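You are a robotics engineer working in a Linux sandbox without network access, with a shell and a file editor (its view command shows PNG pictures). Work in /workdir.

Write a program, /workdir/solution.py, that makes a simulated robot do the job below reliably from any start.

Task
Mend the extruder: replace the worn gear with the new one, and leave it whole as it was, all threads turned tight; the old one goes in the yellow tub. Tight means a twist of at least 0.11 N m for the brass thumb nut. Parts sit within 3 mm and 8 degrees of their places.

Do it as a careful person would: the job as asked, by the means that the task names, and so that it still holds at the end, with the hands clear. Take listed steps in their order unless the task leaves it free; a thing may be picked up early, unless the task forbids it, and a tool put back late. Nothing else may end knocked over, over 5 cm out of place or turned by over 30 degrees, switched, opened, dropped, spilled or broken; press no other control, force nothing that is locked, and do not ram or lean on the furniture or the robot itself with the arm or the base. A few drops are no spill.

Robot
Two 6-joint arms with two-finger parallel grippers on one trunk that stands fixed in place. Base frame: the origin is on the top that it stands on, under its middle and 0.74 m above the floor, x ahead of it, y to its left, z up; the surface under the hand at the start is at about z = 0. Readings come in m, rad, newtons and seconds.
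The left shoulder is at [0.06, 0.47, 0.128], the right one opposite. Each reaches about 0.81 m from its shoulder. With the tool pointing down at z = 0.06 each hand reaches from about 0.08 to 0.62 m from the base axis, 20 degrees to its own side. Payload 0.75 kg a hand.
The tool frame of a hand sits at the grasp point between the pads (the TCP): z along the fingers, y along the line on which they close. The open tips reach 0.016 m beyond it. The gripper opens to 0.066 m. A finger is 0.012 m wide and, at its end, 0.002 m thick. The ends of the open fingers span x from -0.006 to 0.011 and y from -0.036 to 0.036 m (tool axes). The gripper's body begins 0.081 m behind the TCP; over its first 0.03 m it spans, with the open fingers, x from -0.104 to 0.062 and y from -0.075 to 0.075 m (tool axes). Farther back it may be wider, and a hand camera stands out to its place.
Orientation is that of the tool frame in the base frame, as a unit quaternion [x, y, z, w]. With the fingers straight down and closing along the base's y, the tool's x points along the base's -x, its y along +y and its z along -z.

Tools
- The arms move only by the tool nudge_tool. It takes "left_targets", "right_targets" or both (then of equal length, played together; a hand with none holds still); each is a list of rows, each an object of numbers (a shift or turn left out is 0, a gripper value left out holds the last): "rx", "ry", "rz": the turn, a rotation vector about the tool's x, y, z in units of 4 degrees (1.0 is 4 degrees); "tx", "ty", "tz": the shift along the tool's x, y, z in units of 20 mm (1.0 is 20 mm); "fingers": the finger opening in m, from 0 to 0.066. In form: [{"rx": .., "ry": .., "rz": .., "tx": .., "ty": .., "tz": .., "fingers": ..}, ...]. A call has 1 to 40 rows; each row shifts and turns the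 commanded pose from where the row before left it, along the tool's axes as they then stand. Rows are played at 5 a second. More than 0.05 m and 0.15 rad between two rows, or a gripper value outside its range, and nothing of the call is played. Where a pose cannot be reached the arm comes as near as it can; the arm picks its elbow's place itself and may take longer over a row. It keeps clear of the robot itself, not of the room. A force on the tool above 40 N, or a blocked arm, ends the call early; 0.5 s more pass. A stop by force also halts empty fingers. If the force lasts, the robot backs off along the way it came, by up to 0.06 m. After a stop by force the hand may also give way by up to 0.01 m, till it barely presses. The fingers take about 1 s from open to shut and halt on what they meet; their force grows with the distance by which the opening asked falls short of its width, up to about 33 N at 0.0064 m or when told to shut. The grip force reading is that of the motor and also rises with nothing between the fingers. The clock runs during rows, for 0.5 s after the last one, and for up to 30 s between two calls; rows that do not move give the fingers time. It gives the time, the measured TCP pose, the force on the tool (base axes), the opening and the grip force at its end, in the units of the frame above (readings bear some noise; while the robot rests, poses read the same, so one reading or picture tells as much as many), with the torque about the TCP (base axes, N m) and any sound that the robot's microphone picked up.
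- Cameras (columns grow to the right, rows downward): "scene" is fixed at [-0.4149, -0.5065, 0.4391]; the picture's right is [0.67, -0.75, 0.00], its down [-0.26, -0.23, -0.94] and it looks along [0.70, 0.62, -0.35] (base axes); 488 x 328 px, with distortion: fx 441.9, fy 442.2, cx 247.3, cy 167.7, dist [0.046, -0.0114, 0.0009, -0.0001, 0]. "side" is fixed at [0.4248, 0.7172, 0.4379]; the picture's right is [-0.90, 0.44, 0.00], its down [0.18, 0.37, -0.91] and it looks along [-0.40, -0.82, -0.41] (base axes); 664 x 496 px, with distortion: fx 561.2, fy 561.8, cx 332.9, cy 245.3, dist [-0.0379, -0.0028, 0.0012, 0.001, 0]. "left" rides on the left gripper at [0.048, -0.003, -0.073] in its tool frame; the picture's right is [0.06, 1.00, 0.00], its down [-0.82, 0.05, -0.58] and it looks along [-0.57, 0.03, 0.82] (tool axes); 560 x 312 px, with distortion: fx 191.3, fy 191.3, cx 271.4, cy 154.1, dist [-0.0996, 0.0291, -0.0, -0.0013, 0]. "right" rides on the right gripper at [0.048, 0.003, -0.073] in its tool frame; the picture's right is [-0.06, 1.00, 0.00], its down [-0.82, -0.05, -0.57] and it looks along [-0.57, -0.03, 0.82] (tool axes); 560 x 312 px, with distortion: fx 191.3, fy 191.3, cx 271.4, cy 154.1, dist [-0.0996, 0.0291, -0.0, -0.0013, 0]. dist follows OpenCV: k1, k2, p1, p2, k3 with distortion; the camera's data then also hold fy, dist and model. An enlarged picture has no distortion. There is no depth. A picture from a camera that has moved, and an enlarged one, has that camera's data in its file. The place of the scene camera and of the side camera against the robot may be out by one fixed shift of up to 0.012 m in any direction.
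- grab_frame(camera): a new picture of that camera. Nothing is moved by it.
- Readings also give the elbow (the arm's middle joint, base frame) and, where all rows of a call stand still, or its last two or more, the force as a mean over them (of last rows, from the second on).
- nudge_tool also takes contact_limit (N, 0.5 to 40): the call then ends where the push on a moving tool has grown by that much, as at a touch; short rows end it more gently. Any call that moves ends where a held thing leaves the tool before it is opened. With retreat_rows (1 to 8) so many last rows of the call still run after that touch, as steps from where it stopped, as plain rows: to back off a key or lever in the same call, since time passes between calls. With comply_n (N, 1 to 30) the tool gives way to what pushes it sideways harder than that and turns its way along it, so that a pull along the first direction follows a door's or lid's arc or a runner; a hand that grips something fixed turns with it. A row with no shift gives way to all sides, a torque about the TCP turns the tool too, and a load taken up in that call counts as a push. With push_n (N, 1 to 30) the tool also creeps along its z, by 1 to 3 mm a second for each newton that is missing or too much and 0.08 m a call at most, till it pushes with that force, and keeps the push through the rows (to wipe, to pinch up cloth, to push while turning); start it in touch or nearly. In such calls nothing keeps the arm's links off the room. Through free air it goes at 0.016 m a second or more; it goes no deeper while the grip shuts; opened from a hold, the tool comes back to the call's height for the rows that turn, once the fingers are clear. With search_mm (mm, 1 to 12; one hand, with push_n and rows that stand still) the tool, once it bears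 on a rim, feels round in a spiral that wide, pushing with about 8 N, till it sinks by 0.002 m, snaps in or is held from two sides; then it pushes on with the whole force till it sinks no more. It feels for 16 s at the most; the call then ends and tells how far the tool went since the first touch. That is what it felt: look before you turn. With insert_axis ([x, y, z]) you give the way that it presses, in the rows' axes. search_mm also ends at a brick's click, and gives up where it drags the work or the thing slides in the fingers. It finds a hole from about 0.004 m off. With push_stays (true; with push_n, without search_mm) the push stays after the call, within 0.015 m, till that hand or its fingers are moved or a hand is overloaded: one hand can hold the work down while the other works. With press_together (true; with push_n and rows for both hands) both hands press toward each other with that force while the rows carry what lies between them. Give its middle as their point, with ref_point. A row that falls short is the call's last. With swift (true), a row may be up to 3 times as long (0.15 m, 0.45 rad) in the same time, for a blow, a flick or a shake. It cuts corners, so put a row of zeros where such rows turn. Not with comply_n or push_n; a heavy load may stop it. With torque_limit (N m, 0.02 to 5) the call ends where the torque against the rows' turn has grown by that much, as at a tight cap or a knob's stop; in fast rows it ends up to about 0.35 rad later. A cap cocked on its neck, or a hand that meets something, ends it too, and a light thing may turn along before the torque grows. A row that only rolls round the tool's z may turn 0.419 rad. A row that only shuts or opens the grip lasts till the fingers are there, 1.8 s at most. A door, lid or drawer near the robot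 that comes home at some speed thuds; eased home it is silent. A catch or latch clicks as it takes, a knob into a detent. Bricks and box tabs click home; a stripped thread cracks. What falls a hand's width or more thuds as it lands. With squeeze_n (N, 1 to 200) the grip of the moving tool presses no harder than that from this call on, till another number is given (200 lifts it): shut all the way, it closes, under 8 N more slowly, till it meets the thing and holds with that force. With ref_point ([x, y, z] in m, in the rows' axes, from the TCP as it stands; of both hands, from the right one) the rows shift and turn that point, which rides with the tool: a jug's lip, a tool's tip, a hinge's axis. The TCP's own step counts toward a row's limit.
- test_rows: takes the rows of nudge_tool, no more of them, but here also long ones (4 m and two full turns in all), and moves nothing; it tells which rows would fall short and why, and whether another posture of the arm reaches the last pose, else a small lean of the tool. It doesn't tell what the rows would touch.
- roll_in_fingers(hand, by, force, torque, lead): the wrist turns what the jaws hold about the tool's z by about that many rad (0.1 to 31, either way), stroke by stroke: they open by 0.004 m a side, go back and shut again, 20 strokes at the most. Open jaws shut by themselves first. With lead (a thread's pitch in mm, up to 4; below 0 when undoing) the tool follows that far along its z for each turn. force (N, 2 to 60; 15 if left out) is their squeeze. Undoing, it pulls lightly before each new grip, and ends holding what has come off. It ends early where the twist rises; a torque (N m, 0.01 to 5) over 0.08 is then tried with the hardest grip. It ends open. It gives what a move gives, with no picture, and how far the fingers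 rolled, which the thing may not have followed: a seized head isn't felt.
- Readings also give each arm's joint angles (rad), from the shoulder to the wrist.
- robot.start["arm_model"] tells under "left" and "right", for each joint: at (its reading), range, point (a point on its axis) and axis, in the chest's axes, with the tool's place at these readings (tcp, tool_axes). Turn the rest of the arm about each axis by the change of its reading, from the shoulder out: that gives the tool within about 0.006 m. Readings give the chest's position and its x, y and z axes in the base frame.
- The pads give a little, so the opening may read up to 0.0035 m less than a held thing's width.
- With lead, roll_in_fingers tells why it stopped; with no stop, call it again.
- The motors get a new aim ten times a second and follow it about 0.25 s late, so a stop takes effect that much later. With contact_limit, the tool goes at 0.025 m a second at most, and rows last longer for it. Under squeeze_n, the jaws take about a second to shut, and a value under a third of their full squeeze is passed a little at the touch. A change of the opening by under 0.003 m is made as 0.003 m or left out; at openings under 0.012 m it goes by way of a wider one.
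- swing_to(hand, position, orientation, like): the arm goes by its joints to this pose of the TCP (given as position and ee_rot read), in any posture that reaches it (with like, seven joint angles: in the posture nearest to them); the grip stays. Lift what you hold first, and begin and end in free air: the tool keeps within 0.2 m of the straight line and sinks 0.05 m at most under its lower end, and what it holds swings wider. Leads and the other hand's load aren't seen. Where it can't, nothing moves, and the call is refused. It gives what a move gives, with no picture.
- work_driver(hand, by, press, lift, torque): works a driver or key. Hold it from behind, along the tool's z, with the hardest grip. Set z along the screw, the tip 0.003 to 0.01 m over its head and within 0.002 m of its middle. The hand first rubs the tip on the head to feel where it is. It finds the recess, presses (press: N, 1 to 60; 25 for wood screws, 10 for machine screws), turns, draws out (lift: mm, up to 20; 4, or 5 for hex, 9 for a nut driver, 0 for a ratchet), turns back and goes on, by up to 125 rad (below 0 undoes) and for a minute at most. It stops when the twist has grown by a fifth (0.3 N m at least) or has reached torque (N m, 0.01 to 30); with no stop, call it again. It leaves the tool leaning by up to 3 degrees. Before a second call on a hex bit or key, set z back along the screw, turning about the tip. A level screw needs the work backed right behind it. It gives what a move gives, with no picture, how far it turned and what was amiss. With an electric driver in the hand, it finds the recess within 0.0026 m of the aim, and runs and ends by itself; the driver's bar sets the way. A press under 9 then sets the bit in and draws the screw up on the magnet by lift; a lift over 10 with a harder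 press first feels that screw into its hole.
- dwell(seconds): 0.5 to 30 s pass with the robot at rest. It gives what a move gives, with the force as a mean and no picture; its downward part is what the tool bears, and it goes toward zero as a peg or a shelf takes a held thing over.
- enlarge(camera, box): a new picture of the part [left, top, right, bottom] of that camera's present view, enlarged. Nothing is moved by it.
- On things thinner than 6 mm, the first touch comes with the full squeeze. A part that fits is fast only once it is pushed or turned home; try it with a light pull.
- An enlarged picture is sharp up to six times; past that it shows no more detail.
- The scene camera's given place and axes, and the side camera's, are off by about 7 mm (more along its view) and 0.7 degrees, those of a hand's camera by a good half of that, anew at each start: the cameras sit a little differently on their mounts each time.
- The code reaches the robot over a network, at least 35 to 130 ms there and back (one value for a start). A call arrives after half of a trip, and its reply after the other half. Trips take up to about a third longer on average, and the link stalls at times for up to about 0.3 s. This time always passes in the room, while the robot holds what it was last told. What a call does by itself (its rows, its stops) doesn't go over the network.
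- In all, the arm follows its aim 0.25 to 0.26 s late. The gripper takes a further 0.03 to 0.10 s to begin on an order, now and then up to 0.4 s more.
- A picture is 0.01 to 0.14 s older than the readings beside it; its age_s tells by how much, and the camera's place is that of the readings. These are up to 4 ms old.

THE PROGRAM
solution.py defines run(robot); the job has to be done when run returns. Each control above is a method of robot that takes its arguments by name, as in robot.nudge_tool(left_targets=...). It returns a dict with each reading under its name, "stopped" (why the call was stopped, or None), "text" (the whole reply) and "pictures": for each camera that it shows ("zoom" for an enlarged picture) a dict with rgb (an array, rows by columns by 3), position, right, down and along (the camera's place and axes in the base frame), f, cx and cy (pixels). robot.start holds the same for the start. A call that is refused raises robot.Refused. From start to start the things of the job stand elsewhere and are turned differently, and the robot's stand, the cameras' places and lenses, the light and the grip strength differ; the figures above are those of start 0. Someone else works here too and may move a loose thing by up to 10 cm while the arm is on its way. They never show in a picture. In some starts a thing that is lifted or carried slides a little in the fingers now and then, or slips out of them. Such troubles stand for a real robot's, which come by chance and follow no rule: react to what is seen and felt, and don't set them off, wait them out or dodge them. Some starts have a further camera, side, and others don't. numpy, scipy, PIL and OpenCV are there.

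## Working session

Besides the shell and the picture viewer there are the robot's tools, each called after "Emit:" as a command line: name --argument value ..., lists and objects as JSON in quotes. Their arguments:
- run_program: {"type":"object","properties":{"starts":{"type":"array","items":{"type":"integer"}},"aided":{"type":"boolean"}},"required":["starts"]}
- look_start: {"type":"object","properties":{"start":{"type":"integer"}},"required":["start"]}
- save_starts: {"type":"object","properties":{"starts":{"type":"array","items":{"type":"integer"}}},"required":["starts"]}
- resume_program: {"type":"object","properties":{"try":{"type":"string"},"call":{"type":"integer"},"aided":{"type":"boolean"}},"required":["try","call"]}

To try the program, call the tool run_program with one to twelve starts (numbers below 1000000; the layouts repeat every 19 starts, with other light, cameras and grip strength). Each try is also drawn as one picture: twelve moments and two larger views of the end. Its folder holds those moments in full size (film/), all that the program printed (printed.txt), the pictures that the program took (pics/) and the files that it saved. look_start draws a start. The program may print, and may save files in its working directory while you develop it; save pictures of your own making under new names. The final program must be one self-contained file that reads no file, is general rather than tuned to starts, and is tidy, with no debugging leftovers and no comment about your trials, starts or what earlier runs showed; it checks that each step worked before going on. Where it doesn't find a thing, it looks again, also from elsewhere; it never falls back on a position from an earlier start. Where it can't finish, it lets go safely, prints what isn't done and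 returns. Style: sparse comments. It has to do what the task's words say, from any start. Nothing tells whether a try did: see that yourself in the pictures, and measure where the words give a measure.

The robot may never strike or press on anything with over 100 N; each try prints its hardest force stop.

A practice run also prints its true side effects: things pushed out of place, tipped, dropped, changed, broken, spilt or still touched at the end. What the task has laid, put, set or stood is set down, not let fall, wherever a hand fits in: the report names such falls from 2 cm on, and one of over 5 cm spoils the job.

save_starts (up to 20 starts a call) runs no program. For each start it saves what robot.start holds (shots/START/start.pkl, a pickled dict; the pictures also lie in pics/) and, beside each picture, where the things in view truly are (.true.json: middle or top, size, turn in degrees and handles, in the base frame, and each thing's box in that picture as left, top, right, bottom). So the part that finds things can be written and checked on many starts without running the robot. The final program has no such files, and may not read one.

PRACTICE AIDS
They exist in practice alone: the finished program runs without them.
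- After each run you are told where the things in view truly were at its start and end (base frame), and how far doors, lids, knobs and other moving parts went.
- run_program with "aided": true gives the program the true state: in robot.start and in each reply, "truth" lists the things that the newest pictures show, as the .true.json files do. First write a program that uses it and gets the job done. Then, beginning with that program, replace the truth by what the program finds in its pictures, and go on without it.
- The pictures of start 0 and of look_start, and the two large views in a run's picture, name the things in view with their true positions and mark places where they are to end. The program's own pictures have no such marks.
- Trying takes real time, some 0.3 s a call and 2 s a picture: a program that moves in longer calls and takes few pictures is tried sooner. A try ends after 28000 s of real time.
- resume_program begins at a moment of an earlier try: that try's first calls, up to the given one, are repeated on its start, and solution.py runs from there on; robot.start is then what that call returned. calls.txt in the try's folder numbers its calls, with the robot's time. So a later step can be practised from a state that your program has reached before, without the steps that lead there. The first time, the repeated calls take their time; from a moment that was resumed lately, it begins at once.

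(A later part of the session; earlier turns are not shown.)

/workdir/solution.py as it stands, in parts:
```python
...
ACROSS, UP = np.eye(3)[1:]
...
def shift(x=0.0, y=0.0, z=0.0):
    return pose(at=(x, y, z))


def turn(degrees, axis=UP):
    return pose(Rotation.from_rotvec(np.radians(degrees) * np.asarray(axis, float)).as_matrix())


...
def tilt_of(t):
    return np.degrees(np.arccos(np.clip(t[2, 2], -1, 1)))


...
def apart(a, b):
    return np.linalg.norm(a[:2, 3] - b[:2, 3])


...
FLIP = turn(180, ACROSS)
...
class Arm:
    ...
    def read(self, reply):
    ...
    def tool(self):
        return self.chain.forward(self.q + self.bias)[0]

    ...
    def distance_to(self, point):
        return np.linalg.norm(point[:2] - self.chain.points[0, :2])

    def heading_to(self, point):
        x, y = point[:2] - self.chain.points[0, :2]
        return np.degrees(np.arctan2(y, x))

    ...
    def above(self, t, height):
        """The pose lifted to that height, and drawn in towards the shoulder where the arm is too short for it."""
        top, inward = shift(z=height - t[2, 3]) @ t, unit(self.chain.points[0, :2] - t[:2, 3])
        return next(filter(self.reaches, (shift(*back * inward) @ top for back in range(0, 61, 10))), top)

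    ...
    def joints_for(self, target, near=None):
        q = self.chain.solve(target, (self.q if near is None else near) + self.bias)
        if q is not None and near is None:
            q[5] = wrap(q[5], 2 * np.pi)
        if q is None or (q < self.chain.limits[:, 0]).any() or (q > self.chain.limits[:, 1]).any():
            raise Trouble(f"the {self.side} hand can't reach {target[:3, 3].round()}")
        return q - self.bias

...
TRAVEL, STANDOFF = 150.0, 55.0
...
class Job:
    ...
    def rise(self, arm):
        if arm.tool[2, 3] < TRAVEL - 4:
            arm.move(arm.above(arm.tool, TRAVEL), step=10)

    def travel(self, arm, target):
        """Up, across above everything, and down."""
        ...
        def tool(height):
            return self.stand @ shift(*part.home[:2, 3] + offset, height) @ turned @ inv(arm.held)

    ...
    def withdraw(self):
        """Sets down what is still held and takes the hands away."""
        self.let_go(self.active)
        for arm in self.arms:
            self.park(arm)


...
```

Emit:
run_program --starts '[116,125,126,127,128,129,130,131,132,133,134,135]' --aided false

```text
start 116: the program ran to its end; ended at 874 s after 612 calls; force stops 0; side effects: none; picture: runs/039_start116/film.png
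truly, at the start (base frame, m): extruder motor middle [0.245, -0.084, 0.053], turned -124.0 degrees; idler lever middle [0.23, -0.093, 0.06], turned -124.0 degrees; aluminium spacer middle [0.24, -0.063, 0.06], turned -124.0 degrees; heat sink middle [0.245, -0.084, 0.076], turned -124.0 degrees; cooling fan middle [0.245, -0.084, 0.087], turned -124.0 degrees; fan guard middle [0.245, -0.084, 0.095], turned -124.0 degrees; new gear middle [0.241, 0.195, 0.012], turned -128.0 degrees; brass thumb nut middle [0.24, -0.063, 0.104], turned -124.0 degrees; brass thumb nut middle [0.249, -0.106, 0.104], turned -124.0 degrees; worn gear middle [0.245, -0.084, 0.06], turned -124.0 degrees; yellow tub top [0.238, -0.277, 0.004], turned -107.0 degrees; extruder leaflet middle [0.453, -0.077, 0.133], turned -90.0 degrees; yellow tub middle [0.238, -0.277, 0.015], turned -107.0 degrees; spare part dish middle [0.241, 0.195, 0.006], turned -128.0 degrees; teal t-shirt middle [0.357, -0.602, 0.048], its own corners (two of the hem, then the upper outer ends) [[0.263, -0.611, 0.007], [0.367, -0.584, 0.006], [0.276, -0.732, 0.016], [0.288, -0.543, 0.005]], the middle of its top edge [0.467, -0.635, 0.009], 12% lying open; wash basket middle [0.365, -0.625, 0.043], turned -90.0 degrees
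truly, at the end (base frame, m): extruder motor middle [0.245, -0.085, 0.053], turned -124.0 degrees; idler lever middle [0.23, -0.093, 0.06], turned -124.0 degrees; aluminium spacer middle [0.24, -0.063, 0.06], turned -124.0 degrees; heat sink middle [0.245, -0.084, 0.076], turned -124.0 degrees; cooling fan middle [0.245, -0.084, 0.087], turned -124.0 degrees; fan guard middle [0.245, -0.084, 0.095], turned -124.0 degrees; new gear middle [0.244, -0.085, 0.06], turned -166.0 degrees; brass thumb nut middle [0.24, -0.063, 0.104], turned 159.0 degrees; brass thumb nut middle [0.249, -0.106, 0.104], turned -175.0 degrees; worn gear middle [0.24, -0.274, 0.012], turned -165.0 degrees; yellow tub top [0.238, -0.276, 0.004], turned -107.0 degrees; yellow tub middle [0.238, -0.276, 0.015], turned -107.0 degrees; spare part dish middle [0.241, 0.195, 0.006], turned -128.0 degrees; teal t-shirt middle [0.357, -0.602, 0.048], its own corners (two of the hem, then the upper outer ends) [[0.263, -0.611, 0.007], [0.367, -0.584, 0.006], [0.276, -0.732, 0.016], [0.288, -0.543, 0.005]], the middle of its top edge [0.467, -0.635, 0.009], 12% lying open; wash basket middle [0.365, -0.625, 0.043], turned -90.0 degrees; extruder leaflet middle [0.453, -0.077, 0.133], turned -90.0 degrees

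start 125: the program ran to its end; ended at 786 s after 587 calls; force stops 0; side effects: none; picture: runs/039_start125/film.png
truly, at the start (base frame, m): extruder motor middle [0.165, -0.022, 0.053], turned -130.0 degrees; idler lever middle [0.15, -0.029, 0.06], turned -130.0 degrees; aluminium spacer middle [0.163, 0.0, 0.06], turned -130.0 degrees; heat sink middle [0.165, -0.022, 0.076], turned -130.0 degrees; cooling fan middle [0.165, -0.022, 0.087], turned -130.0 degrees; fan guard middle [0.165, -0.022, 0.095], turned -130.0 degrees; new gear middle [0.299, 0.299, 0.012], turned -64.0 degrees; brass thumb nut middle [0.163, 0.0, 0.104], turned -130.0 degrees; brass thumb nut middle [0.167, -0.044, 0.104], turned -130.0 degrees; worn gear middle [0.165, -0.022, 0.06], turned -130.0 degrees; yellow tub top [0.287, -0.234, 0.004], turned -106.0 degrees; yellow tub middle [0.287, -0.234, 0.015], turned -106.0 degrees; spare part dish middle [0.299, 0.299, 0.006], turned -64.0 degrees; extruder leaflet middle [0.498, -0.073, 0.133], turned -90.0 degrees
truly, at the end (base frame, m): extruder motor middle [0.165, -0.022, 0.053], turned -130.0 degrees; idler lever middle [0.15, -0.029, 0.06], turned -130.0 degrees; aluminium spacer middle [0.163, 0.0, 0.06], turned -130.0 degrees; heat sink middle [0.166, -0.022, 0.076], turned -130.0 degrees; cooling fan middle [0.165, -0.022, 0.087], turned -130.0 degrees; fan guard middle [0.165, -0.022, 0.095], turned -130.0 degrees; new gear middle [0.165, -0.022, 0.06], turned -127.0 degrees; brass thumb nut middle [0.163, 0.0, 0.104], turned 138.0 degrees; brass thumb nut middle [0.167, -0.044, 0.104], turned 163.0 degrees; worn gear middle [0.289, -0.231, 0.012], turned -168.0 degrees; yellow tub top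 [0.287, -0.234, 0.004], turned -106.0 degrees; spare part dish middle [0.299, 0.299, 0.006], turned -64.0 degrees; yellow tub middle [0.287, -0.234, 0.015], turned -106.0 degrees; teal t-shirt middle [0.407, -0.552, 0.048], its own corners (two of the hem, then the upper outer ends) [[0.313, -0.561, 0.007], [0.417, -0.534, 0.006], [0.326, -0.682, 0.016], [0.338, -0.493, 0.005]], the middle of its top edge [0.517, -0.585, 0.009], 12% lying open; wash basket middle [0.415, -0.575, 0.043], turned -90.0 degrees

start 126: the program ran to its end; ended at 825 s after 616 calls; force stops 0; side effects: none; picture: runs/039_start126/film.png
truly, at the start (base frame, m): extruder motor middle [0.139, -0.086, 0.053], turned -84.0 degrees; idler lever middle [0.133, -0.102, 0.06], turned -84.0 degrees; aluminium spacer middle [0.122, -0.072, 0.06], turned -84.0 degrees; heat sink middle [0.139, -0.086, 0.076], turned -84.0 degrees; cooling fan middle [0.139, -0.086, 0.087], turned -84.0 degrees; fan guard middle [0.139, -0.086, 0.095], turned -84.0 degrees; new gear middle [0.223, 0.251, 0.012], turned -110.0 degrees; brass thumb nut middle [0.122, -0.072, 0.104], turned -84.0 degrees; brass thumb nut middle [0.156, -0.1, 0.104], turned -84.0 degrees; worn gear middle [0.139, -0.086, 0.06], turned -84.0 degrees; yellow tub top [0.253, -0.291, 0.004], turned -97.0 degrees; yellow tub middle [0.253, -0.291, 0.015], turned -97.0 degrees; extruder leaflet middle [0.486, -0.039, 0.133], turned -81.0 degrees; teal t-shirt middle [0.407, -0.552, 0.048], its own corners (two of the hem, then the upper outer ends) [[0.313, -0.561, 0.007], [0.417, -0.534, 0.006], [0.326, -0.682, 0.016], [0.338, -0.493, 0.005]], the middle of its top edge [0.517, -0.585, 0.009], 12% lying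 open; spare part dish middle [0.223, 0.251, 0.006], turned -110.0 degrees; wash basket middle [0.415, -0.575, 0.043], turned -90.0 degrees
truly, at the end (base frame, m): extruder motor middle [0.139, -0.086, 0.053], turned -84.0 degrees; idler lever middle [0.133, -0.102, 0.06], turned -85.0 degrees; aluminium spacer middle [0.122, -0.072, 0.06], turned -85.0 degrees; heat sink middle [0.139, -0.086, 0.076], turned -85.0 degrees; cooling fan middle [0.139, -0.086, 0.087], turned -85.0 degrees; fan guard middle [0.139, -0.086, 0.095], turned -85.0 degrees; new gear middle [0.139, -0.086, 0.06], turned -82.0 degrees; brass thumb nut middle [0.122, -0.072, 0.104], turned -131.0 degrees; brass thumb nut middle [0.156, -0.1, 0.104], turned -137.0 degrees; worn gear middle [0.253, -0.289, 0.012], turned -172.0 degrees; yellow tub top [0.253, -0.29, 0.004], turned -97.0 degrees; yellow tub middle [0.253, -0.29, 0.015], turned -97.0 degrees; spare part dish middle [0.223, 0.251, 0.006], turned -110.0 degrees; teal t-shirt middle [0.407, -0.552, 0.048], its own corners (two of the hem, then the upper outer ends) [[0.313, -0.561, 0.007], [0.417, -0.534, 0.006], [0.326, -0.682, 0.016], [0.338, -0.493, 0.005]], the middle of its top edge [0.517, -0.585, 0.009], 12% lying open; wash basket middle [0.415, -0.575, 0.043], turned -90.0 degrees

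start 127: the program ran to its end; ended at 947 s after 671 calls; force stops 0; side effects: none; picture: runs/039_start127/film.png
truly, at the start (base frame, m): extruder motor middle [0.123, 0.114, 0.053], turned -92.0 degrees; idler lever middle [0.115, 0.099, 0.06], turned -92.0 degrees; aluminium spacer middle [0.108, 0.13, 0.06], turned -92.0 degrees; heat sink middle [0.123, 0.114, 0.076], turned -92.0 degrees; cooling fan middle [0.123, 0.114, 0.087], turned -92.0 degrees; fan guard middle [0.123, 0.114, 0.095], turned -92.0 degrees; new gear middle [0.212, 0.288, 0.012], turned -86.0 degrees; brass thumb nut middle [0.108, 0.13, 0.104], turned -92.0 degrees; brass thumb nut middle [0.138, 0.098, 0.104], turned -92.0 degrees; worn gear middle [0.123, 0.114, 0.06], turned -92.0 degrees; teal t-shirt middle [0.357, -0.502, 0.048], its own corners (two of the hem, then the upper outer ends) [[0.263, -0.511, 0.007], [0.367, -0.484, 0.006], [0.276, -0.632, 0.016], [0.288, -0.443, 0.005]], the middle of its top edge [0.467, -0.535, 0.009], 12% lying open; wash basket middle [0.365, -0.525, 0.043], turned -90.0 degrees; yellow tub middle [0.256, -0.253, 0.015], turned -87.0 degrees; spare part dish middle [0.212, 0.288, 0.006], turned -86.0 degrees
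truly, at the end (base frame, m): extruder motor middle [0.127, 0.117, 0.053], turned -88.0 degrees; idler lever middle [0.12, 0.101, 0.06], turned -89.0 degrees; aluminium spacer middle [0.111, 0.132, 0.06], turned -88.0 degrees; heat sink middle [0.127, 0.117, 0.076], turned -88.0 degrees; cooling fan middle [0.127, 0.117, 0.087], turned -88.0 degrees; fan guard middle [0.126, 0.117, 0.095], turned -88.0 degrees; new gear middle [0.127, 0.117, 0.06], turned -86.0 degrees; brass thumb nut middle [0.111, 0.132, 0.104], turned -168.0 degrees; brass thumb nut middle [0.143, 0.102, 0.104], turned -157.0 degrees; worn gear middle [0.256, -0.249, 0.012], turned -118.0 degrees; spare part dish middle [0.212, 0.288, 0.006], turned -86.0 degrees; teal t-shirt middle [0.357, -0.502, 0.048], its own corners (two of the hem, then the upper outer ends) [[0.263, -0.511, 0.007], [0.367, -0.484, 0.006], [0.276, -0.632, 0.016], [0.288, -0.443, 0.005]], the middle of its top edge [0.467, -0.535, 0.009], 12% lying open; yellow tub middle [0.257, -0.252, 0.015], turned -87.0 degrees; wash basket middle [0.365, -0.525, 0.043], turned -90.0 degrees

start 128: the program ran to its end; ended at 1009 s after 718 calls; force stops 0; side effects: none; picture: runs/039_start128/film.png
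truly, at the start (base frame, m): extruder motor middle [0.178, 0.064, 0.053], turned -135.0 degrees; idler lever middle [0.162, 0.059, 0.06], turned -135.0 degrees; aluminium spacer middle [0.178, 0.086, 0.06], turned -135.0 degrees; heat sink middle [0.178, 0.064, 0.076], turned -135.0 degrees; cooling fan middle [0.178, 0.064, 0.087], turned -135.0 degrees; fan guard middle [0.178, 0.064, 0.095], turned -135.0 degrees; new gear middle [0.243, 0.248, 0.012], turned -64.0 degrees; brass thumb nut middle [0.178, 0.086, 0.104], turned -135.0 degrees; brass thumb nut middle [0.178, 0.042, 0.104], turned -135.0 degrees; worn gear middle [0.178, 0.064, 0.06], turned -135.0 degrees; yellow tub top [0.228, -0.255, 0.004], turned -116.0 degrees; extruder leaflet middle [0.457, -0.055, 0.133], turned -95.0 degrees; spare part dish middle [0.243, 0.248, 0.006], turned -64.0 degrees; yellow tub middle [0.228, -0.255, 0.015], turned -116.0 degrees
truly, at the end (base frame, m): extruder motor middle [0.177, 0.065, 0.053], turned -136.0 degrees; idler lever middle [0.161, 0.059, 0.06], turned -136.0 degrees; aluminium spacer middle [0.178, 0.086, 0.06], turned -136.0 degrees; heat sink middle [0.177, 0.064, 0.076], turned -136.0 degrees; cooling fan middle [0.178, 0.064, 0.087], turned -136.0 degrees; fan guard middle [0.177, 0.064, 0.095], turned -137.0 degrees; new gear middle [0.177, 0.065, 0.06], turned -118.0 degrees; brass thumb nut middle [0.178, 0.087, 0.104], turned 110.0 degrees; brass thumb nut middle [0.177, 0.043, 0.104], turned 110.0 degrees; worn gear middle [0.23, -0.251, 0.012], turned -124.0 degrees; yellow tub top [0.228, -0.254, 0.004], turned -116.0 degrees; yellow tub middle [0.228, -0.254, 0.015], turned -116.0 degrees; spare part dish middle [0.243, 0.248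, 0.006], turned -64.0 degrees; teal t-shirt middle [0.357, -0.552, 0.048], its own corners (two of the hem, then the upper outer ends) [[0.263, -0.561, 0.007], [0.368, -0.533, 0.006], [0.277, -0.681, 0.016], [0.288, -0.493, 0.005]], the middle of its top edge [0.468, -0.585, 0.009], 12% lying open; wash basket middle [0.365, -0.575, 0.043], turned -90.0 degrees

start 129: the program ran to its end; ended at 1020 s after 738 calls; force stops 0; side effects: none; picture: runs/039_start129/film.png
truly, at the start (base frame, m): extruder motor middle [0.208, 0.029, 0.053], turned -141.0 degrees; idler lever middle [0.191, 0.025, 0.06], turned -141.0 degrees; aluminium spacer middle [0.21, 0.05, 0.06], turned -141.0 degrees; heat sink middle [0.208, 0.029, 0.076], turned -141.0 degrees; cooling fan middle [0.208, 0.029, 0.087], turned -141.0 degrees; fan guard middle [0.208, 0.029, 0.095], turned -141.0 degrees; new gear middle [0.228, 0.2, 0.012], turned -85.0 degrees; brass thumb nut middle [0.21, 0.05, 0.104], turned -141.0 degrees; brass thumb nut middle [0.205, 0.007, 0.104], turned -141.0 degrees; worn gear middle [0.208, 0.029, 0.06], turned -141.0 degrees; yellow tub top [0.234, -0.229, 0.004], turned -78.0 degrees; spare part dish middle [0.228, 0.2, 0.006], turned -85.0 degrees; extruder leaflet middle [0.494, -0.062, 0.133], turned -101.0 degrees; yellow tub middle [0.234, -0.229, 0.015], turned -78.0 degrees
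truly, at the end (base frame, m): extruder motor middle [0.207, 0.03, 0.053], turned -141.0 degrees; idler lever middle [0.19, 0.025, 0.06], turned -141.0 degrees; aluminium spacer middle [0.209, 0.051, 0.06], turned -140.0 degrees; heat sink middle [0.208, 0.029, 0.076], turned -140.0 degrees; cooling fan middle [0.207, 0.029, 0.087], turned -141.0 degrees; fan guard middle [0.208, 0.029, 0.095], turned -141.0 degrees; new gear middle [0.207, 0.03, 0.06], turned 162.0 degrees; brass thumb nut middle [0.209, 0.051, 0.104], turned 85.0 degrees; brass thumb nut middle [0.205, 0.008, 0.104], turned 20.0 degrees; worn gear middle [0.236, -0.225, 0.012], turned -160.0 degrees; yellow tub top [0.235, -0.228, 0.004], turned -78.0 degrees; yellow tub middle [0.235, -0.228, 0.015], turned -78.0 degrees; spare part dish middle [0.228, 0.2, 0.006], turned -85.0 degrees; teal t-shirt middle [0.407, -0.552, 0.048], its own corners (two of the hem, then the upper outer ends) [[0.313, -0.56, 0.007], [0.418, -0.533, 0.006], [0.327, -0.681, 0.016], [0.338, -0.493, 0.005]], the middle of its top edge [0.518, -0.585, 0.009], 12% lying open; wash basket middle [0.415, -0.575, 0.043], turned -90.0 degrees

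start 130: the program ran to its end; ended at 926 s after 682 calls; force stops 0; side effects: none; picture: runs/039_start130/film.png
truly, at the start (base frame, m): extruder motor middle [0.262, 0.004, 0.053], turned -96.0 degrees; idler lever middle [0.253, -0.01, 0.06], turned -96.0 degrees; aluminium spacer middle [0.248, 0.021, 0.06], turned -96.0 degrees; heat sink middle [0.262, 0.004, 0.076], turned -96.0 degrees; cooling fan middle [0.262, 0.004, 0.087], turned -96.0 degrees; fan guard middle [0.262, 0.004, 0.095], turned -96.0 degrees; new gear middle [0.224, 0.326, 0.012], turned -127.0 degrees; brass thumb nut middle [0.248, 0.021, 0.104], turned -96.0 degrees; brass thumb nut middle [0.275, -0.013, 0.104], turned -96.0 degrees; worn gear middle [0.262, 0.004, 0.06], turned -96.0 degrees; yellow tub top [0.168, -0.173, 0.004], turned -71.0 degrees; extruder leaflet middle [0.449, 0.023, 0.133], turned -92.0 degrees; yellow tub middle [0.168, -0.173, 0.015], turned -71.0 degrees; spare part dish middle [0.224, 0.326, 0.006], turned -127.0 degrees; teal t-shirt middle [0.357, -0.502, 0.048], its own corners (two of the hem, then the upper outer ends) [[0.263, -0.511, 0.007], [0.367, -0.484, 0.006], [0.276, -0.632, 0.016], [0.288, -0.443, 0.005]], the middle of its top edge [0.467, -0.535, 0.009], 12% lying open
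truly, at the end (base frame, m): extruder motor middle [0.259, 0.007, 0.053], turned -99.0 degrees; idler lever middle [0.249, -0.007, 0.06], turned -99.0 degrees; aluminium spacer middle [0.246, 0.024, 0.06], turned -99.0 degrees; heat sink middle [0.259, 0.006, 0.076], turned -99.0 degrees; cooling fan middle [0.259, 0.007, 0.087], turned -99.0 degrees; fan guard middle [0.259, 0.006, 0.095], turned -99.0 degrees; new gear middle [0.259, 0.006, 0.06], turned -157.0 degrees; brass thumb nut middle [0.246, 0.024, 0.104], turned 176.0 degrees; brass thumb nut middle [0.272, -0.011, 0.104], turned 151.0 degrees; worn gear middle [0.17, -0.17, 0.012], turned -147.0 degrees; yellow tub top [0.168, -0.173, 0.004], turned -71.0 degrees; spare part dish middle [0.224, 0.326, 0.006], turned -127.0 degrees; teal t-shirt middle [0.357, -0.502, 0.048], its own corners (two of the hem, then the upper outer ends) [[0.263, -0.511, 0.007], [0.367, -0.484, 0.006], [0.276, -0.632, 0.016], [0.288, -0.443, 0.005]], the middle of its top edge [0.467, -0.535, 0.009], 12% lying open; wash basket middle [0.365, -0.525, 0.043], turned -90.0 degrees; yellow tub middle [0.168, -0.173, 0.015], turned -71.0 degrees

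start 131: the program ran to its end; ended at 908 s after 672 calls; force stops 0; side effects: none; picture: runs/039_start131/film.png
truly, at the start (base frame, m): extruder motor middle [0.236, -0.04, 0.053], turned -111.0 degrees; idler lever middle [0.223, -0.052, 0.06], turned -111.0 degrees; aluminium spacer middle [0.227, -0.02, 0.06], turned -111.0 degrees; heat sink middle [0.236, -0.04, 0.076], turned -111.0 degrees; cooling fan middle [0.236, -0.04, 0.087], turned -111.0 degrees; fan guard middle [0.236, -0.04, 0.095], turned -111.0 degrees; new gear middle [0.14, 0.269, 0.012], turned -122.0 degrees; brass thumb nut middle [0.227, -0.02, 0.104], turned -111.0 degrees; brass thumb nut middle [0.245, -0.06, 0.104], turned -111.0 degrees; worn gear middle [0.236, -0.04, 0.06], turned -111.0 degrees; yellow tub top [0.175, -0.246, 0.004], turned -65.0 degrees; extruder leaflet middle [0.42, -0.02, 0.133], turned -91.0 degrees; yellow tub middle [0.175, -0.246, 0.015], turned -65.0 degrees; spare part dish middle [0.14, 0.269, 0.006], turned -122.0 degrees
truly, at the end (base frame, m): extruder motor middle [0.236, -0.043, 0.053], turned -112.0 degrees; idler lever middle [0.223, -0.054, 0.06], turned -112.0 degrees; aluminium spacer middle [0.227, -0.023, 0.06], turned -112.0 degrees; heat sink middle [0.236, -0.042, 0.076], turned -112.0 degrees; cooling fan middle [0.236, -0.042, 0.087], turned -112.0 degrees; fan guard middle [0.236, -0.043, 0.095], turned -112.0 degrees; new gear middle [0.236, -0.043, 0.06], turned -124.0 degrees; brass thumb nut middle [0.227, -0.023, 0.104], turned -157.0 degrees; brass thumb nut middle [0.245, -0.063, 0.104], turned 149.0 degrees; worn gear middle [0.175, -0.241, 0.012], turned -151.0 degrees; yellow tub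 top [0.175, -0.246, 0.004], turned -65.0 degrees; teal t-shirt middle [0.307, -0.552, 0.048], its own corners (two of the hem, then the upper outer ends) [[0.213, -0.561, 0.007], [0.317, -0.534, 0.006], [0.226, -0.682, 0.016], [0.238, -0.493, 0.005]], the middle of its top edge [0.417, -0.585, 0.009], 12% lying open; spare part dish middle [0.14, 0.269, 0.006], turned -122.0 degrees; yellow tub middle [0.175, -0.246, 0.015], turned -65.0 degrees; wash basket middle [0.315, -0.575, 0.043], turned -90.0 degrees

start 132: the program ran to its end; ended at 865 s after 643 calls; force stops 0; side effects: none; picture: runs/039_start132/film.png
truly, at the start (base frame, m): extruder motor middle [0.198, 0.048, 0.053], turned -60.0 degrees; idler lever middle [0.2, 0.031, 0.06], turned -60.0 degrees; aluminium spacer middle [0.177, 0.054, 0.06], turned -60.0 degrees; heat sink middle [0.198, 0.048, 0.076], turned -60.0 degrees; cooling fan middle [0.198, 0.048, 0.087], turned -60.0 degrees; fan guard middle [0.198, 0.048, 0.095], turned -60.0 degrees; new gear middle [0.206, 0.286, 0.012], turned -58.0 degrees; brass thumb nut middle [0.177, 0.054, 0.104], turned -60.0 degrees; brass thumb nut middle [0.22, 0.042, 0.104], turned -60.0 degrees; worn gear middle [0.198, 0.048, 0.06], turned -60.0 degrees; yellow tub top [0.185, -0.241, 0.004], turned -82.0 degrees; extruder leaflet middle [0.41, 0.0, 0.133], turned -92.0 degrees; spare part dish middle [0.206, 0.286, 0.006], turned -58.0 degrees; yellow tub middle [0.185, -0.241, 0.015], turned -82.0 degrees
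truly, at the end (base frame, m): extruder motor middle [0.198, 0.048, 0.053], turned -60.0 degrees; idler lever middle [0.199, 0.031, 0.06], turned -60.0 degrees; aluminium spacer middle [0.177, 0.054, 0.06], turned -60.0 degrees; heat sink middle [0.198, 0.048, 0.076], turned -60.0 degrees; cooling fan middle [0.198, 0.048, 0.087], turned -60.0 degrees; fan guard middle [0.198, 0.048, 0.095], turned -60.0 degrees; new gear middle [0.198, 0.048, 0.06], turned -27.0 degrees; brass thumb nut middle [0.177, 0.054, 0.104], turned -130.0 degrees; brass thumb nut middle [0.22, 0.042, 0.104], turned -120.0 degrees; worn gear middle [0.187, -0.236, 0.012], turned -153.0 degrees; yellow tub top [0.185, -0.24, 0.004], turned -83.0 degrees; spare part dish middle [0.206, 0.286, 0.006], turned -58.0 degrees; teal t-shirt middle [0.307, -0.552, 0.048], its own corners (two of the hem, then the upper outer ends) [[0.213, -0.561, 0.007], [0.317, -0.534, 0.006], [0.226, -0.682, 0.016], [0.238, -0.493, 0.005]], the middle of its top edge [0.417, -0.585, 0.009], 12% lying open; yellow tub middle [0.185, -0.24, 0.015], turned -83.0 degrees; wash basket middle [0.315, -0.575, 0.043], turned -90.0 degrees

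start 133: the program ran to its end; ended at 830 s after 617 calls; force stops 0; side effects: none; picture: runs/039_start133/film.png
truly, at the start (base frame, m): extruder motor middle [0.184, -0.008, 0.053], turned -44.0 degrees; idler lever middle [0.19, -0.024, 0.06], turned -44.0 degrees; aluminium spacer middle [0.162, -0.008, 0.06], turned -44.0 degrees; heat sink middle [0.184, -0.008, 0.076], turned -44.0 degrees; cooling fan middle [0.184, -0.008, 0.087], turned -44.0 degrees; fan guard middle [0.184, -0.008, 0.095], turned -44.0 degrees; new gear middle [0.281, 0.289, 0.012], turned -87.0 degrees; brass thumb nut middle [0.162, -0.008, 0.104], turned -44.0 degrees; brass thumb nut middle [0.206, -0.007, 0.104], turned -44.0 degrees; worn gear middle [0.184, -0.008, 0.06], turned -44.0 degrees; yellow tub top [0.196, -0.211, 0.004], turned -97.0 degrees; extruder leaflet middle [0.424, -0.04, 0.133], turned -96.0 degrees; yellow tub middle [0.196, -0.211, 0.015], turned -97.0 degrees; spare part dish middle [0.281, 0.289, 0.006], turned -87.0 degrees; teal t-shirt middle [0.357, -0.502, 0.048], its own corners (two of the hem, then the upper outer ends) [[0.263, -0.511, 0.007], [0.368, -0.483, 0.006], [0.277, -0.631, 0.016], [0.288, -0.443, 0.005]], the middle of its top edge [0.468, -0.535, 0.009], 12% lying open; wash basket middle [0.365, -0.525, 0.043], turned -90.0 degrees
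truly, at the end (base frame, m): extruder motor middle [0.184, -0.008, 0.053], turned -43.0 degrees; idler lever middle [0.19, -0.024, 0.06], turned -43.0 degrees; aluminium spacer middle [0.162, -0.009, 0.06], turned -43.0 degrees; heat sink middle [0.184, -0.008, 0.076], turned -43.0 degrees; cooling fan middle [0.184, -0.008, 0.087], turned -43.0 degrees; fan guard middle [0.183, -0.008, 0.095], turned -43.0 degrees; new gear middle [0.183, -0.008, 0.06], turned -55.0 degrees; brass thumb nut middle [0.162, -0.009, 0.104], turned -48.0 degrees; brass thumb nut middle [0.205, -0.007, 0.104], turned -55.0 degrees; worn gear middle [0.198, -0.206, 0.012], turned -150.0 degrees; yellow tub top [0.196, -0.211, 0.004], turned -97.0 degrees; teal t-shirt middle [0.357, -0.502, 0.048], its own corners (two of the hem, then the upper outer ends) [[0.263, -0.511, 0.007], [0.368, -0.483, 0.006], [0.277, -0.631, 0.016], [0.288, -0.443, 0.005]], the middle of its top edge [0.468, -0.535, 0.009], 12% lying open; spare part dish middle [0.281, 0.289, 0.006], turned -87.0 degrees; wash basket middle [0.365, -0.525, 0.043], turned -90.0 degrees; yellow tub middle [0.196, -0.211, 0.015], turned -97.0 degrees

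start 134: the program ran to its end; ended at 1004 s after 779 calls; force stops 0; side effects: none; picture: runs/039_start134/film.png
truly, at the start (base frame, m): extruder motor middle [0.153, -0.081, 0.053], turned -45.0 degrees; idler lever middle [0.159, -0.097, 0.06], turned -45.0 degrees; aluminium spacer middle [0.131, -0.081, 0.06], turned -45.0 degrees; heat sink middle [0.153, -0.081, 0.076], turned -45.0 degrees; cooling fan middle [0.153, -0.081, 0.087], turned -45.0 degrees; fan guard middle [0.153, -0.081, 0.095], turned -45.0 degrees; new gear middle [0.348, 0.275, 0.012], turned -91.0 degrees; brass thumb nut middle [0.131, -0.081, 0.104], turned -45.0 degrees; brass thumb nut middle [0.175, -0.081, 0.104], turned -45.0 degrees; worn gear middle [0.153, -0.081, 0.06], turned -45.0 degrees; yellow tub top [0.313, -0.285, 0.004], turned -99.0 degrees; yellow tub middle [0.313, -0.285, 0.015], turned -99.0 degrees; spare part dish middle [0.348, 0.275, 0.006], turned -91.0 degrees; teal t-shirt middle [0.507, -0.552, 0.048], its own corners (two of the hem, then the upper outer ends) [[0.413, -0.56, 0.007], [0.518, -0.533, 0.006], [0.427, -0.681, 0.016], [0.438, -0.493, 0.005]], the middle of its top edge [0.618, -0.584, 0.009], 12% lying open; extruder leaflet middle [0.585, -0.052, 0.133], turned -93.0 degrees; wash basket middle [0.515, -0.575, 0.043], turned -90.0 degrees
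truly, at the end (base frame, m): extruder motor middle [0.153, -0.081, 0.053], turned -45.0 degrees; idler lever middle [0.159, -0.098, 0.06], turned -45.0 degrees; aluminium spacer middle [0.131, -0.081, 0.06], turned -45.0 degrees; heat sink middle [0.153, -0.081, 0.076], turned -45.0 degrees; cooling fan middle [0.153, -0.081, 0.087], turned -45.0 degrees; fan guard middle [0.153, -0.081, 0.095], turned -45.0 degrees; new gear middle [0.153, -0.081, 0.06], turned -42.0 degrees; brass thumb nut middle [0.131, -0.081, 0.104], turned -65.0 degrees; brass thumb nut middle [0.175, -0.081, 0.104], turned -68.0 degrees; worn gear middle [0.317, -0.277, 0.012], turned -178.0 degrees; yellow tub middle [0.313, -0.285, 0.015], turned -99.0 degrees; spare part dish middle [0.348, 0.275, 0.006], turned -91.0 degrees; teal t-shirt middle [0.507, -0.552, 0.048], its own corners (two of the hem, then the upper outer ends) [[0.413, -0.56, 0.007], [0.518, -0.533, 0.006], [0.427, -0.681, 0.016], [0.438, -0.493, 0.005]], the middle of its top edge [0.618, -0.584, 0.009], 12% lying open; wash basket middle [0.515, -0.575, 0.043], turned -90.0 degrees

start 135: the program ran to its end; ended at 784 s after 599 calls; force stops 0; side effects: none; picture: runs/039_start135/film.png
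truly, at the start (base frame, m): extruder motor middle [0.245, -0.084, 0.053], turned -124.0 degrees; idler lever middle [0.23, -0.093, 0.06], turned -124.0 degrees; aluminium spacer middle [0.24, -0.063, 0.06], turned -124.0 degrees; heat sink middle [0.245, -0.084, 0.076], turned -124.0 degrees; cooling fan middle [0.245, -0.084, 0.087], turned -124.0 degrees; fan guard middle [0.245, -0.084, 0.095], turned -124.0 degrees; new gear middle [0.241, 0.195, 0.012], turned -128.0 degrees; brass thumb nut middle [0.24, -0.063, 0.104], turned -124.0 degrees; brass thumb nut middle [0.249, -0.106, 0.104], turned -124.0 degrees; worn gear middle [0.245, -0.084, 0.06], turned -124.0 degrees; yellow tub top [0.238, -0.277, 0.004], turned -107.0 degrees; extruder leaflet middle [0.453, -0.076, 0.133], turned -90.0 degrees; spare part dish middle [0.241, 0.195, 0.006], turned -128.0 degrees; yellow tub middle [0.238, -0.277, 0.015], turned -107.0 degrees
truly, at the end (base frame, m): extruder motor middle [0.245, -0.084, 0.053], turned -124.0 degrees; idler lever middle [0.23, -0.093, 0.06], turned -124.0 degrees; aluminium spacer middle [0.241, -0.063, 0.06], turned -124.0 degrees; heat sink middle [0.245, -0.084, 0.076], turned -124.0 degrees; cooling fan middle [0.245, -0.084, 0.087], turned -124.0 degrees; fan guard middle [0.245, -0.084, 0.095], turned -124.0 degrees; new gear middle [0.245, -0.084, 0.06], turned -167.0 degrees; brass thumb nut middle [0.241, -0.063, 0.104], turned 176.0 degrees; brass thumb nut middle [0.249, -0.106, 0.104], turned 165.0 degrees; worn gear middle [0.238, -0.272, 0.012], turned -166.0 degrees; yellow tub top [0.239, -0.276, 0.004], turned -107.0 degrees; yellow tub middle [0.239, -0.276, 0.015], turned -107.0 degrees; spare part dish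 middle [0.241, 0.195, 0.006], turned -128.0 degrees; teal t-shirt middle [0.357, -0.602, 0.048], its own corners (two of the hem, then the upper outer ends) [[0.263, -0.611, 0.007], [0.368, -0.583, 0.006], [0.277, -0.731, 0.016], [0.288, -0.543, 0.005]], the middle of its top edge [0.468, -0.635, 0.009], 12% lying open; wash basket middle [0.365, -0.625, 0.043], turned -90.0 degrees; extruder leaflet middle [0.453, -0.076, 0.133], turned -90.0 degrees
```

```bash
cd /workdir && cp solution.py dev/clean_039.py; for d in runs/039_*; do echo "$d printed=$(wc -c < $d/printed.txt) swings: $(grep swing_to $d/calls.txt | awk '{print $1}' | tr '\n' ' ')"; done; cat runs/039_start116/printed.txt; ls runs/039_start116/film; ls runs/039_start116/pics | wc -l
```

```text
runs/039_start116 printed=0 swings: 1 2 
runs/039_start125 printed=0 swings: 1 2 
runs/039_start126 printed=0 swings: 1 2 
runs/039_start127 printed=0 swings: 1 2 
runs/039_start128 printed=0 swings: 1 2 
runs/039_start129 printed=0 swings: 1 2 
runs/039_start130 printed=0 swings: 1 2 
runs/039_start131 printed=0 swings: 1 2 
runs/039_start132 printed=0 swings: 1 2 
runs/039_start133 printed=0 swings: 1 2 
runs/039_start134 printed=0 swings: 1 2 
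runs/039_start135 printed=0 swings: 1 2 
00_0s.png
01_40s.png
02_78s.png
03_100s.png
04_147s.png
05_207s.png
06_288s.png
07_399s.png
08_547s.png
09_641s.png
10_750s.png
11_874s.png
300
```

View /workdir/runs/039_start116/film.png

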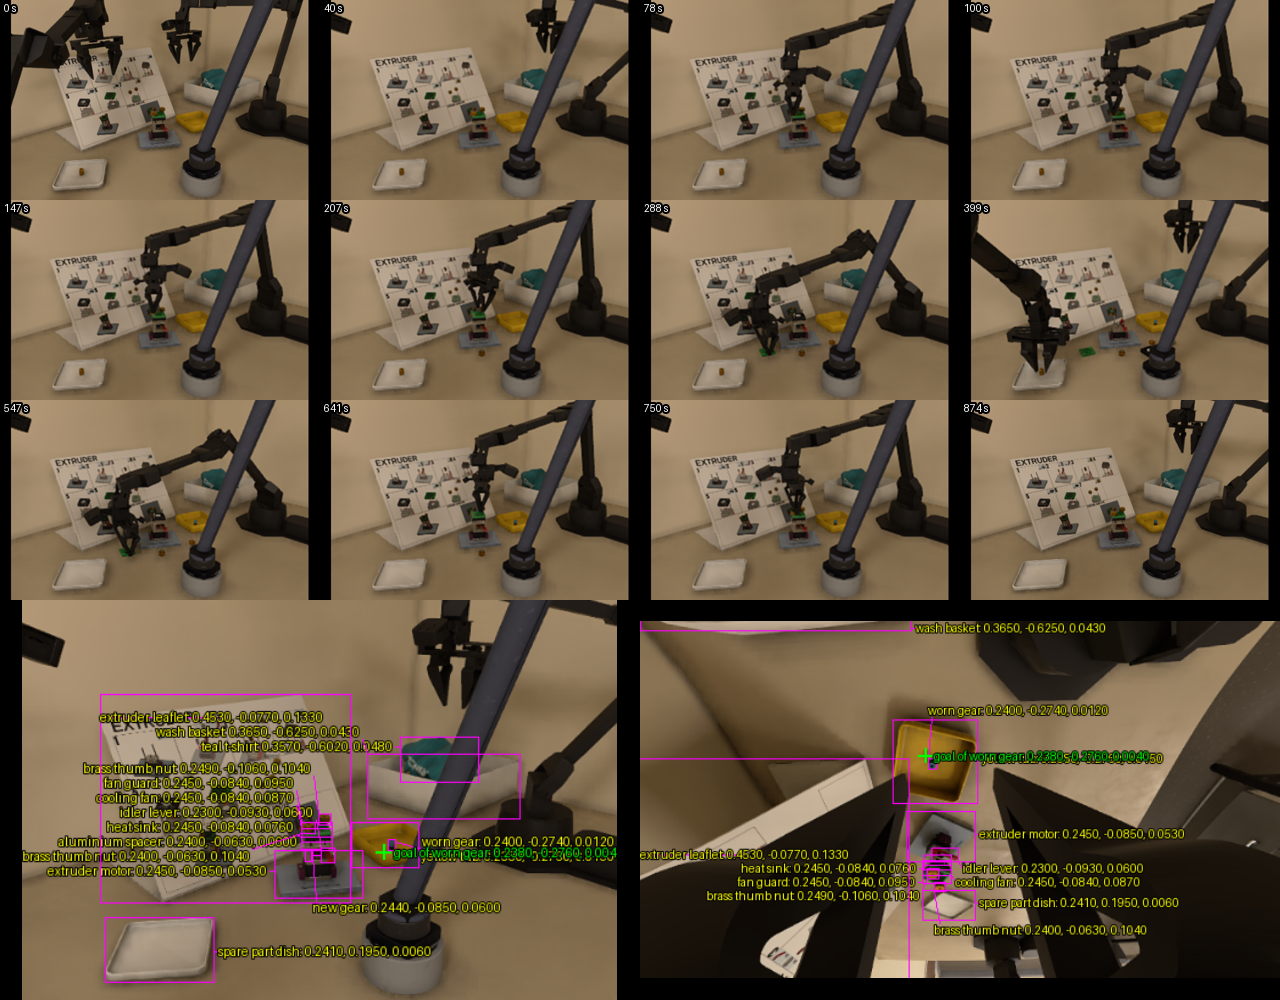

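```bash
cd /workdir && cat src/*.py - > solution.py <<'E'


def run(robot):
    job = Job(robot)
    arm = job.active = job.arms[1]
    for tilt in (0, 5, 9):
        if tilt:
            low = shift(*here[:3, 3]) @ turn(arm.heading_to(here[:3, 3])) @ turn(tilt, ACROSS) @ FLIP
            job.travel(arm, low)
        else:
            here = arm.tool
        t = arm.tool
        top = shift(z=TRAVEL - t[2, 3]) @ t
        try:
            arm.joints_for(top); old = "ok"
        except Trouble as e:
            old = str(e)
        print("at", t[:3, 3].round(), "dist", round(arm.distance_to(t[:3, 3])), "tilt", round(180 - tilt_of(t), 1), "| straight lift:", old,
              "| drawn in by", round(apart(arm.above(t, TRAVEL), t)))
        job.rise(arm)
        print("   risen to", arm.tool[:3, 3].round(), arm.reply["stopped"], "out of reach" in arm.reply["text"])
    job.withdraw()
    print("parked", arm.tool[:3, 3].round())
E
python3 -c "exec(open('solution.py').read())"; sed -n '200,216p' runs/038_start116/calls.txt
```

```text
200 330.1 s nudge_tool
201 330.9 s nudge_tool
202 331.1 s enlarge
203 334.0 s nudge_tool
204 335.7 s nudge_tool
205 336.9 s nudge_tool
206 338.5 s nudge_tool
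207 338.6 s enlarge
208 339.7 s nudge_tool
209 340.8 s nudge_tool
210 341.9 s nudge_tool
211 342.9 s nudge_tool
212 344.0 s nudge_tool
213 345.2 s nudge_tool
214 346.3 s nudge_tool
215 347.4 s nudge_tool
216 348.3 s nudge_tool
```

Emit:
resume_program --try "038_start116" --call 216 --aided false

```text
start 116: the program crashed; ended at 348 s after 0 calls; force stops 0; side effects: none; picture: runs/040_start116/film.png
truly, at the start (base frame, m): extruder motor middle [0.245, -0.084, 0.053], turned -124.0 degrees; idler lever middle [0.23, -0.093, 0.06], turned -124.0 degrees; aluminium spacer middle [0.24, -0.063, 0.06], turned -124.0 degrees; heat sink middle [0.245, -0.084, 0.076], turned -124.0 degrees; cooling fan middle [0.245, -0.084, 0.087], turned -124.0 degrees; fan guard middle [0.245, -0.084, 0.095], turned -124.0 degrees; new gear middle [0.241, 0.195, 0.012], turned -128.0 degrees; brass thumb nut middle [0.24, -0.063, 0.104], turned -124.0 degrees; brass thumb nut middle [0.249, -0.106, 0.104], turned -124.0 degrees; worn gear middle [0.245, -0.084, 0.06], turned -124.0 degrees; yellow tub top [0.238, -0.277, 0.004], turned -107.0 degrees; extruder leaflet middle [0.453, -0.077, 0.133], turned -90.0 degrees; yellow tub middle [0.238, -0.277, 0.015], turned -107.0 degrees; spare part dish middle [0.241, 0.195, 0.006], turned -128.0 degrees; teal t-shirt middle [0.357, -0.602, 0.048], its own corners (two of the hem, then the upper outer ends) [[0.263, -0.611, 0.007], [0.367, -0.584, 0.006], [0.276, -0.732, 0.016], [0.288, -0.543, 0.005]], the middle of its top edge [0.467, -0.635, 0.009], 12% lying open; wash basket middle [0.365, -0.625, 0.043], turned -90.0 degrees
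truly, at the end (base frame, m): extruder motor middle [0.245, -0.084, 0.053], turned -124.0 degrees; idler lever middle [0.23, -0.093, 0.06], turned -124.0 degrees; aluminium spacer middle [0.24, -0.063, 0.06], turned -124.0 degrees; heat sink middle [0.245, -0.084, 0.076], turned -124.0 degrees; cooling fan middle [0.245, -0.084, 0.087], turned -124.0 degrees; fan guard middle [0.255, 0.037, 0.003], turned -111.0 degrees; new gear middle [0.241, 0.195, 0.012], turned -128.0 degrees; brass thumb nut middle [0.166, -0.024, 0.007], turned -103.0 degrees; brass thumb nut middle [0.151, -0.144, 0.007], turned -127.0 degrees; worn gear middle [0.245, -0.084, 0.06], turned -124.0 degrees; yellow tub top [0.238, -0.277, 0.004], turned -107.0 degrees; spare part dish middle [0.241, 0.195, 0.006], turned -128.0 degrees; extruder leaflet middle [0.453, -0.077, 0.133], turned -90.0 degrees; yellow tub middle [0.238, -0.277, 0.015], turned -107.0 degrees
Traceback (most recent call last):
  File "solution.py", line 1469, in run
    job = Job(robot)
  File "solution.py", line 885, in __init__
    self.arms = [Arm(robot, side) for side in ("left", "right")]
                 ~~~^^^^^^^^^^^^^
  File "solution.py", line 559, in __init__
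    self.lens = View(robot.start["pictures"][side])
                     ~~~~~~~~~~~~~~~~~~~~~~~^^^^^^
KeyError: 'left'
```

```bash
cd /workdir && python3 - <<'E'
s=open('solution.py').read()
i=s.rindex("def run(robot):\n")
s=s[:i]+s[i:].replace("def run(robot):\n",'''def run(robot):
    for side in ("left", "right"):
        robot.start["pictures"][side] = robot.grab_frame(camera=side)["pictures"][side]
''')
open('solution.py','w').write(s)
E
cat dev/rec.py | head -60
```

```text
import pickle, time
np.set_printoptions(precision=2, suppress=True, linewidth=200)
def keep(name, arm, view, **extra):
    cv2.imwrite(name + '.jpg', view.rgb[..., ::-1], [1, 97, cv2.IMWRITE_JPEG_SAMPLING_FACTOR, cv2.IMWRITE_JPEG_SAMPLING_FACTOR_444])
    v = View.__new__(View); v.__dict__.update(view.__dict__); d = dict(v.__dict__); d.pop('smooth'); d.pop('rgb'); d.pop('mask', 0)
    pickle.dump(dict(view=d, q=arm.q, tool=arm.tool, eye=arm.eye, width=arm.width, side=arm.side, bias=arm.bias, **extra), open(name + '.pkl', 'wb'))
def truth(reply, name, k=0):
    t = [t for t in reply['truth'] if t['name'] == name and 'centre' in t][k]
    return shift(*(1000 * np.array(t['centre']))) @ turn(t['yaw'])
import base64, zlib, io
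class Count:
    def __init__(s, robot, n=0): s.__dict__['r'] = robot; s.__dict__['n'] = [n]
    def __getattr__(s, k):
        v = getattr(s.r, k)
        if k in ('start', 'Refused'): return v
        def f(**kw):
            s.n[0] += 1; r = v(**kw)
            if r.get('truth') and 'LOG' in globals(): LOG['truth'] = r['truth']
            return r
        return f
class Pk(pickle.Pickler):
    def persistent_id(s, o):
        if isinstance(o, Count): return ('robot',)
        if isinstance(o, type) and globals().get(o.__name__) is o and o.__module__ == __name__: return ('class', o.__name__)
        if isinstance(o, np.ndarray) and o.ndim == 3 and o.size > 1e5: return ('blank', o.shape, o.dtype.str)
    def reducer_override(s, o):
        if not isinstance(o, type) and type(o).__module__ == __name__ and not callable(o): return (object.__new__, (type(o),), o.__dict__)
        return NotImplemented
def mark(name, robot, state):
    with open(f'mark_{name}_{robot.n[0]}.bin', 'wb') as f: Pk(f, 4).dump((robot.n[0], state))
def restore(robot):
    c = Count(robot)
    if 'STATE' not in globals(): return c, None
    u = type('U', (pickle.Unpickler,), {'persistent_load': lambda s, p: c if p[0] == 'robot' else globals()[p[1]] if p[0] == 'class' else np.zeros(p[1], p[2])})
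    c.n[0], state = u(io.BytesIO(zlib.decompress(base64.b64decode(STATE)))).load()
    return c, state
```

Emit:
resume_program --try "038_start116" --call 216 --aided false

```text
start 116: the program ran to its end; ended at 371 s after 11 calls; force stops 0; side effects: none; picture: runs/041_start116/film.png
truly, at the start (base frame, m): extruder motor middle [0.245, -0.084, 0.053], turned -124.0 degrees; idler lever middle [0.23, -0.093, 0.06], turned -124.0 degrees; aluminium spacer middle [0.24, -0.063, 0.06], turned -124.0 degrees; heat sink middle [0.245, -0.084, 0.076], turned -124.0 degrees; cooling fan middle [0.245, -0.084, 0.087], turned -124.0 degrees; fan guard middle [0.245, -0.084, 0.095], turned -124.0 degrees; new gear middle [0.241, 0.195, 0.012], turned -128.0 degrees; brass thumb nut middle [0.24, -0.063, 0.104], turned -124.0 degrees; brass thumb nut middle [0.249, -0.106, 0.104], turned -124.0 degrees; worn gear middle [0.245, -0.084, 0.06], turned -124.0 degrees; yellow tub top [0.238, -0.277, 0.004], turned -107.0 degrees; extruder leaflet middle [0.453, -0.077, 0.133], turned -90.0 degrees; yellow tub middle [0.238, -0.277, 0.015], turned -107.0 degrees; spare part dish middle [0.241, 0.195, 0.006], turned -128.0 degrees; teal t-shirt middle [0.357, -0.602, 0.048], its own corners (two of the hem, then the upper outer ends) [[0.263, -0.611, 0.007], [0.367, -0.584, 0.006], [0.276, -0.732, 0.016], [0.288, -0.543, 0.005]], the middle of its top edge [0.467, -0.635, 0.009], 12% lying open; wash basket middle [0.365, -0.625, 0.043], turned -90.0 degrees
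truly, at the end (base frame, m): extruder motor middle [0.245, -0.084, 0.053], turned -124.0 degrees; idler lever middle [0.23, -0.093, 0.06], turned -124.0 degrees; aluminium spacer middle [0.24, -0.063, 0.06], turned -124.0 degrees; heat sink middle [0.245, -0.084, 0.076], turned -124.0 degrees; cooling fan middle [0.245, -0.084, 0.087], turned -124.0 degrees; fan guard middle [0.255, 0.037, 0.003], turned -111.0 degrees; new gear middle [0.241, 0.195, 0.012], turned -128.0 degrees; brass thumb nut middle [0.166, -0.024, 0.007], turned -103.0 degrees; brass thumb nut middle [0.151, -0.144, 0.007], turned -127.0 degrees; worn gear middle [0.245, -0.084, 0.06], turned -124.0 degrees; yellow tub top [0.238, -0.277, 0.004], turned -107.0 degrees; yellow tub middle [0.238, -0.277, 0.015], turned -107.0 degrees; spare part dish middle [0.241, 0.195, 0.006], turned -128.0 degrees; teal t-shirt middle [0.357, -0.602, 0.048], its own corners (two of the hem, then the upper outer ends) [[0.263, -0.611, 0.007], [0.367, -0.584, 0.006], [0.276, -0.732, 0.016], [0.288, -0.543, 0.005]], the middle of its top edge [0.467, -0.635, 0.009], 12% lying open; wash basket middle [0.365, -0.625, 0.043], turned -90.0 degrees; extruder leaflet middle [0.453, -0.077, 0.133], turned -90.0 degrees
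at [258.  36.  43.] dist 543 tilt 6.2 | straight lift: the right hand can't reach [258.  36. 150.] | drawn in by 10
   risen to [254.  26. 154.] None False
at [261.  35.  41.] dist 543 tilt 5.5 | straight lift: ok | drawn in by 10
   risen to [256.  27. 151.] None False
at [258.  34.  39.] dist 542 tilt 9.5 | straight lift: the right hand can't reach [258.  34. 150.] | drawn in by 20
   risen to [251.  17. 148.] None False
parked [ 197. -392.  282.]
```

```bash
cd /workdir && cat src/*.py > solution.py && cmp solution.py dev/clean_039.py && echo restored
```

```text
restored
```

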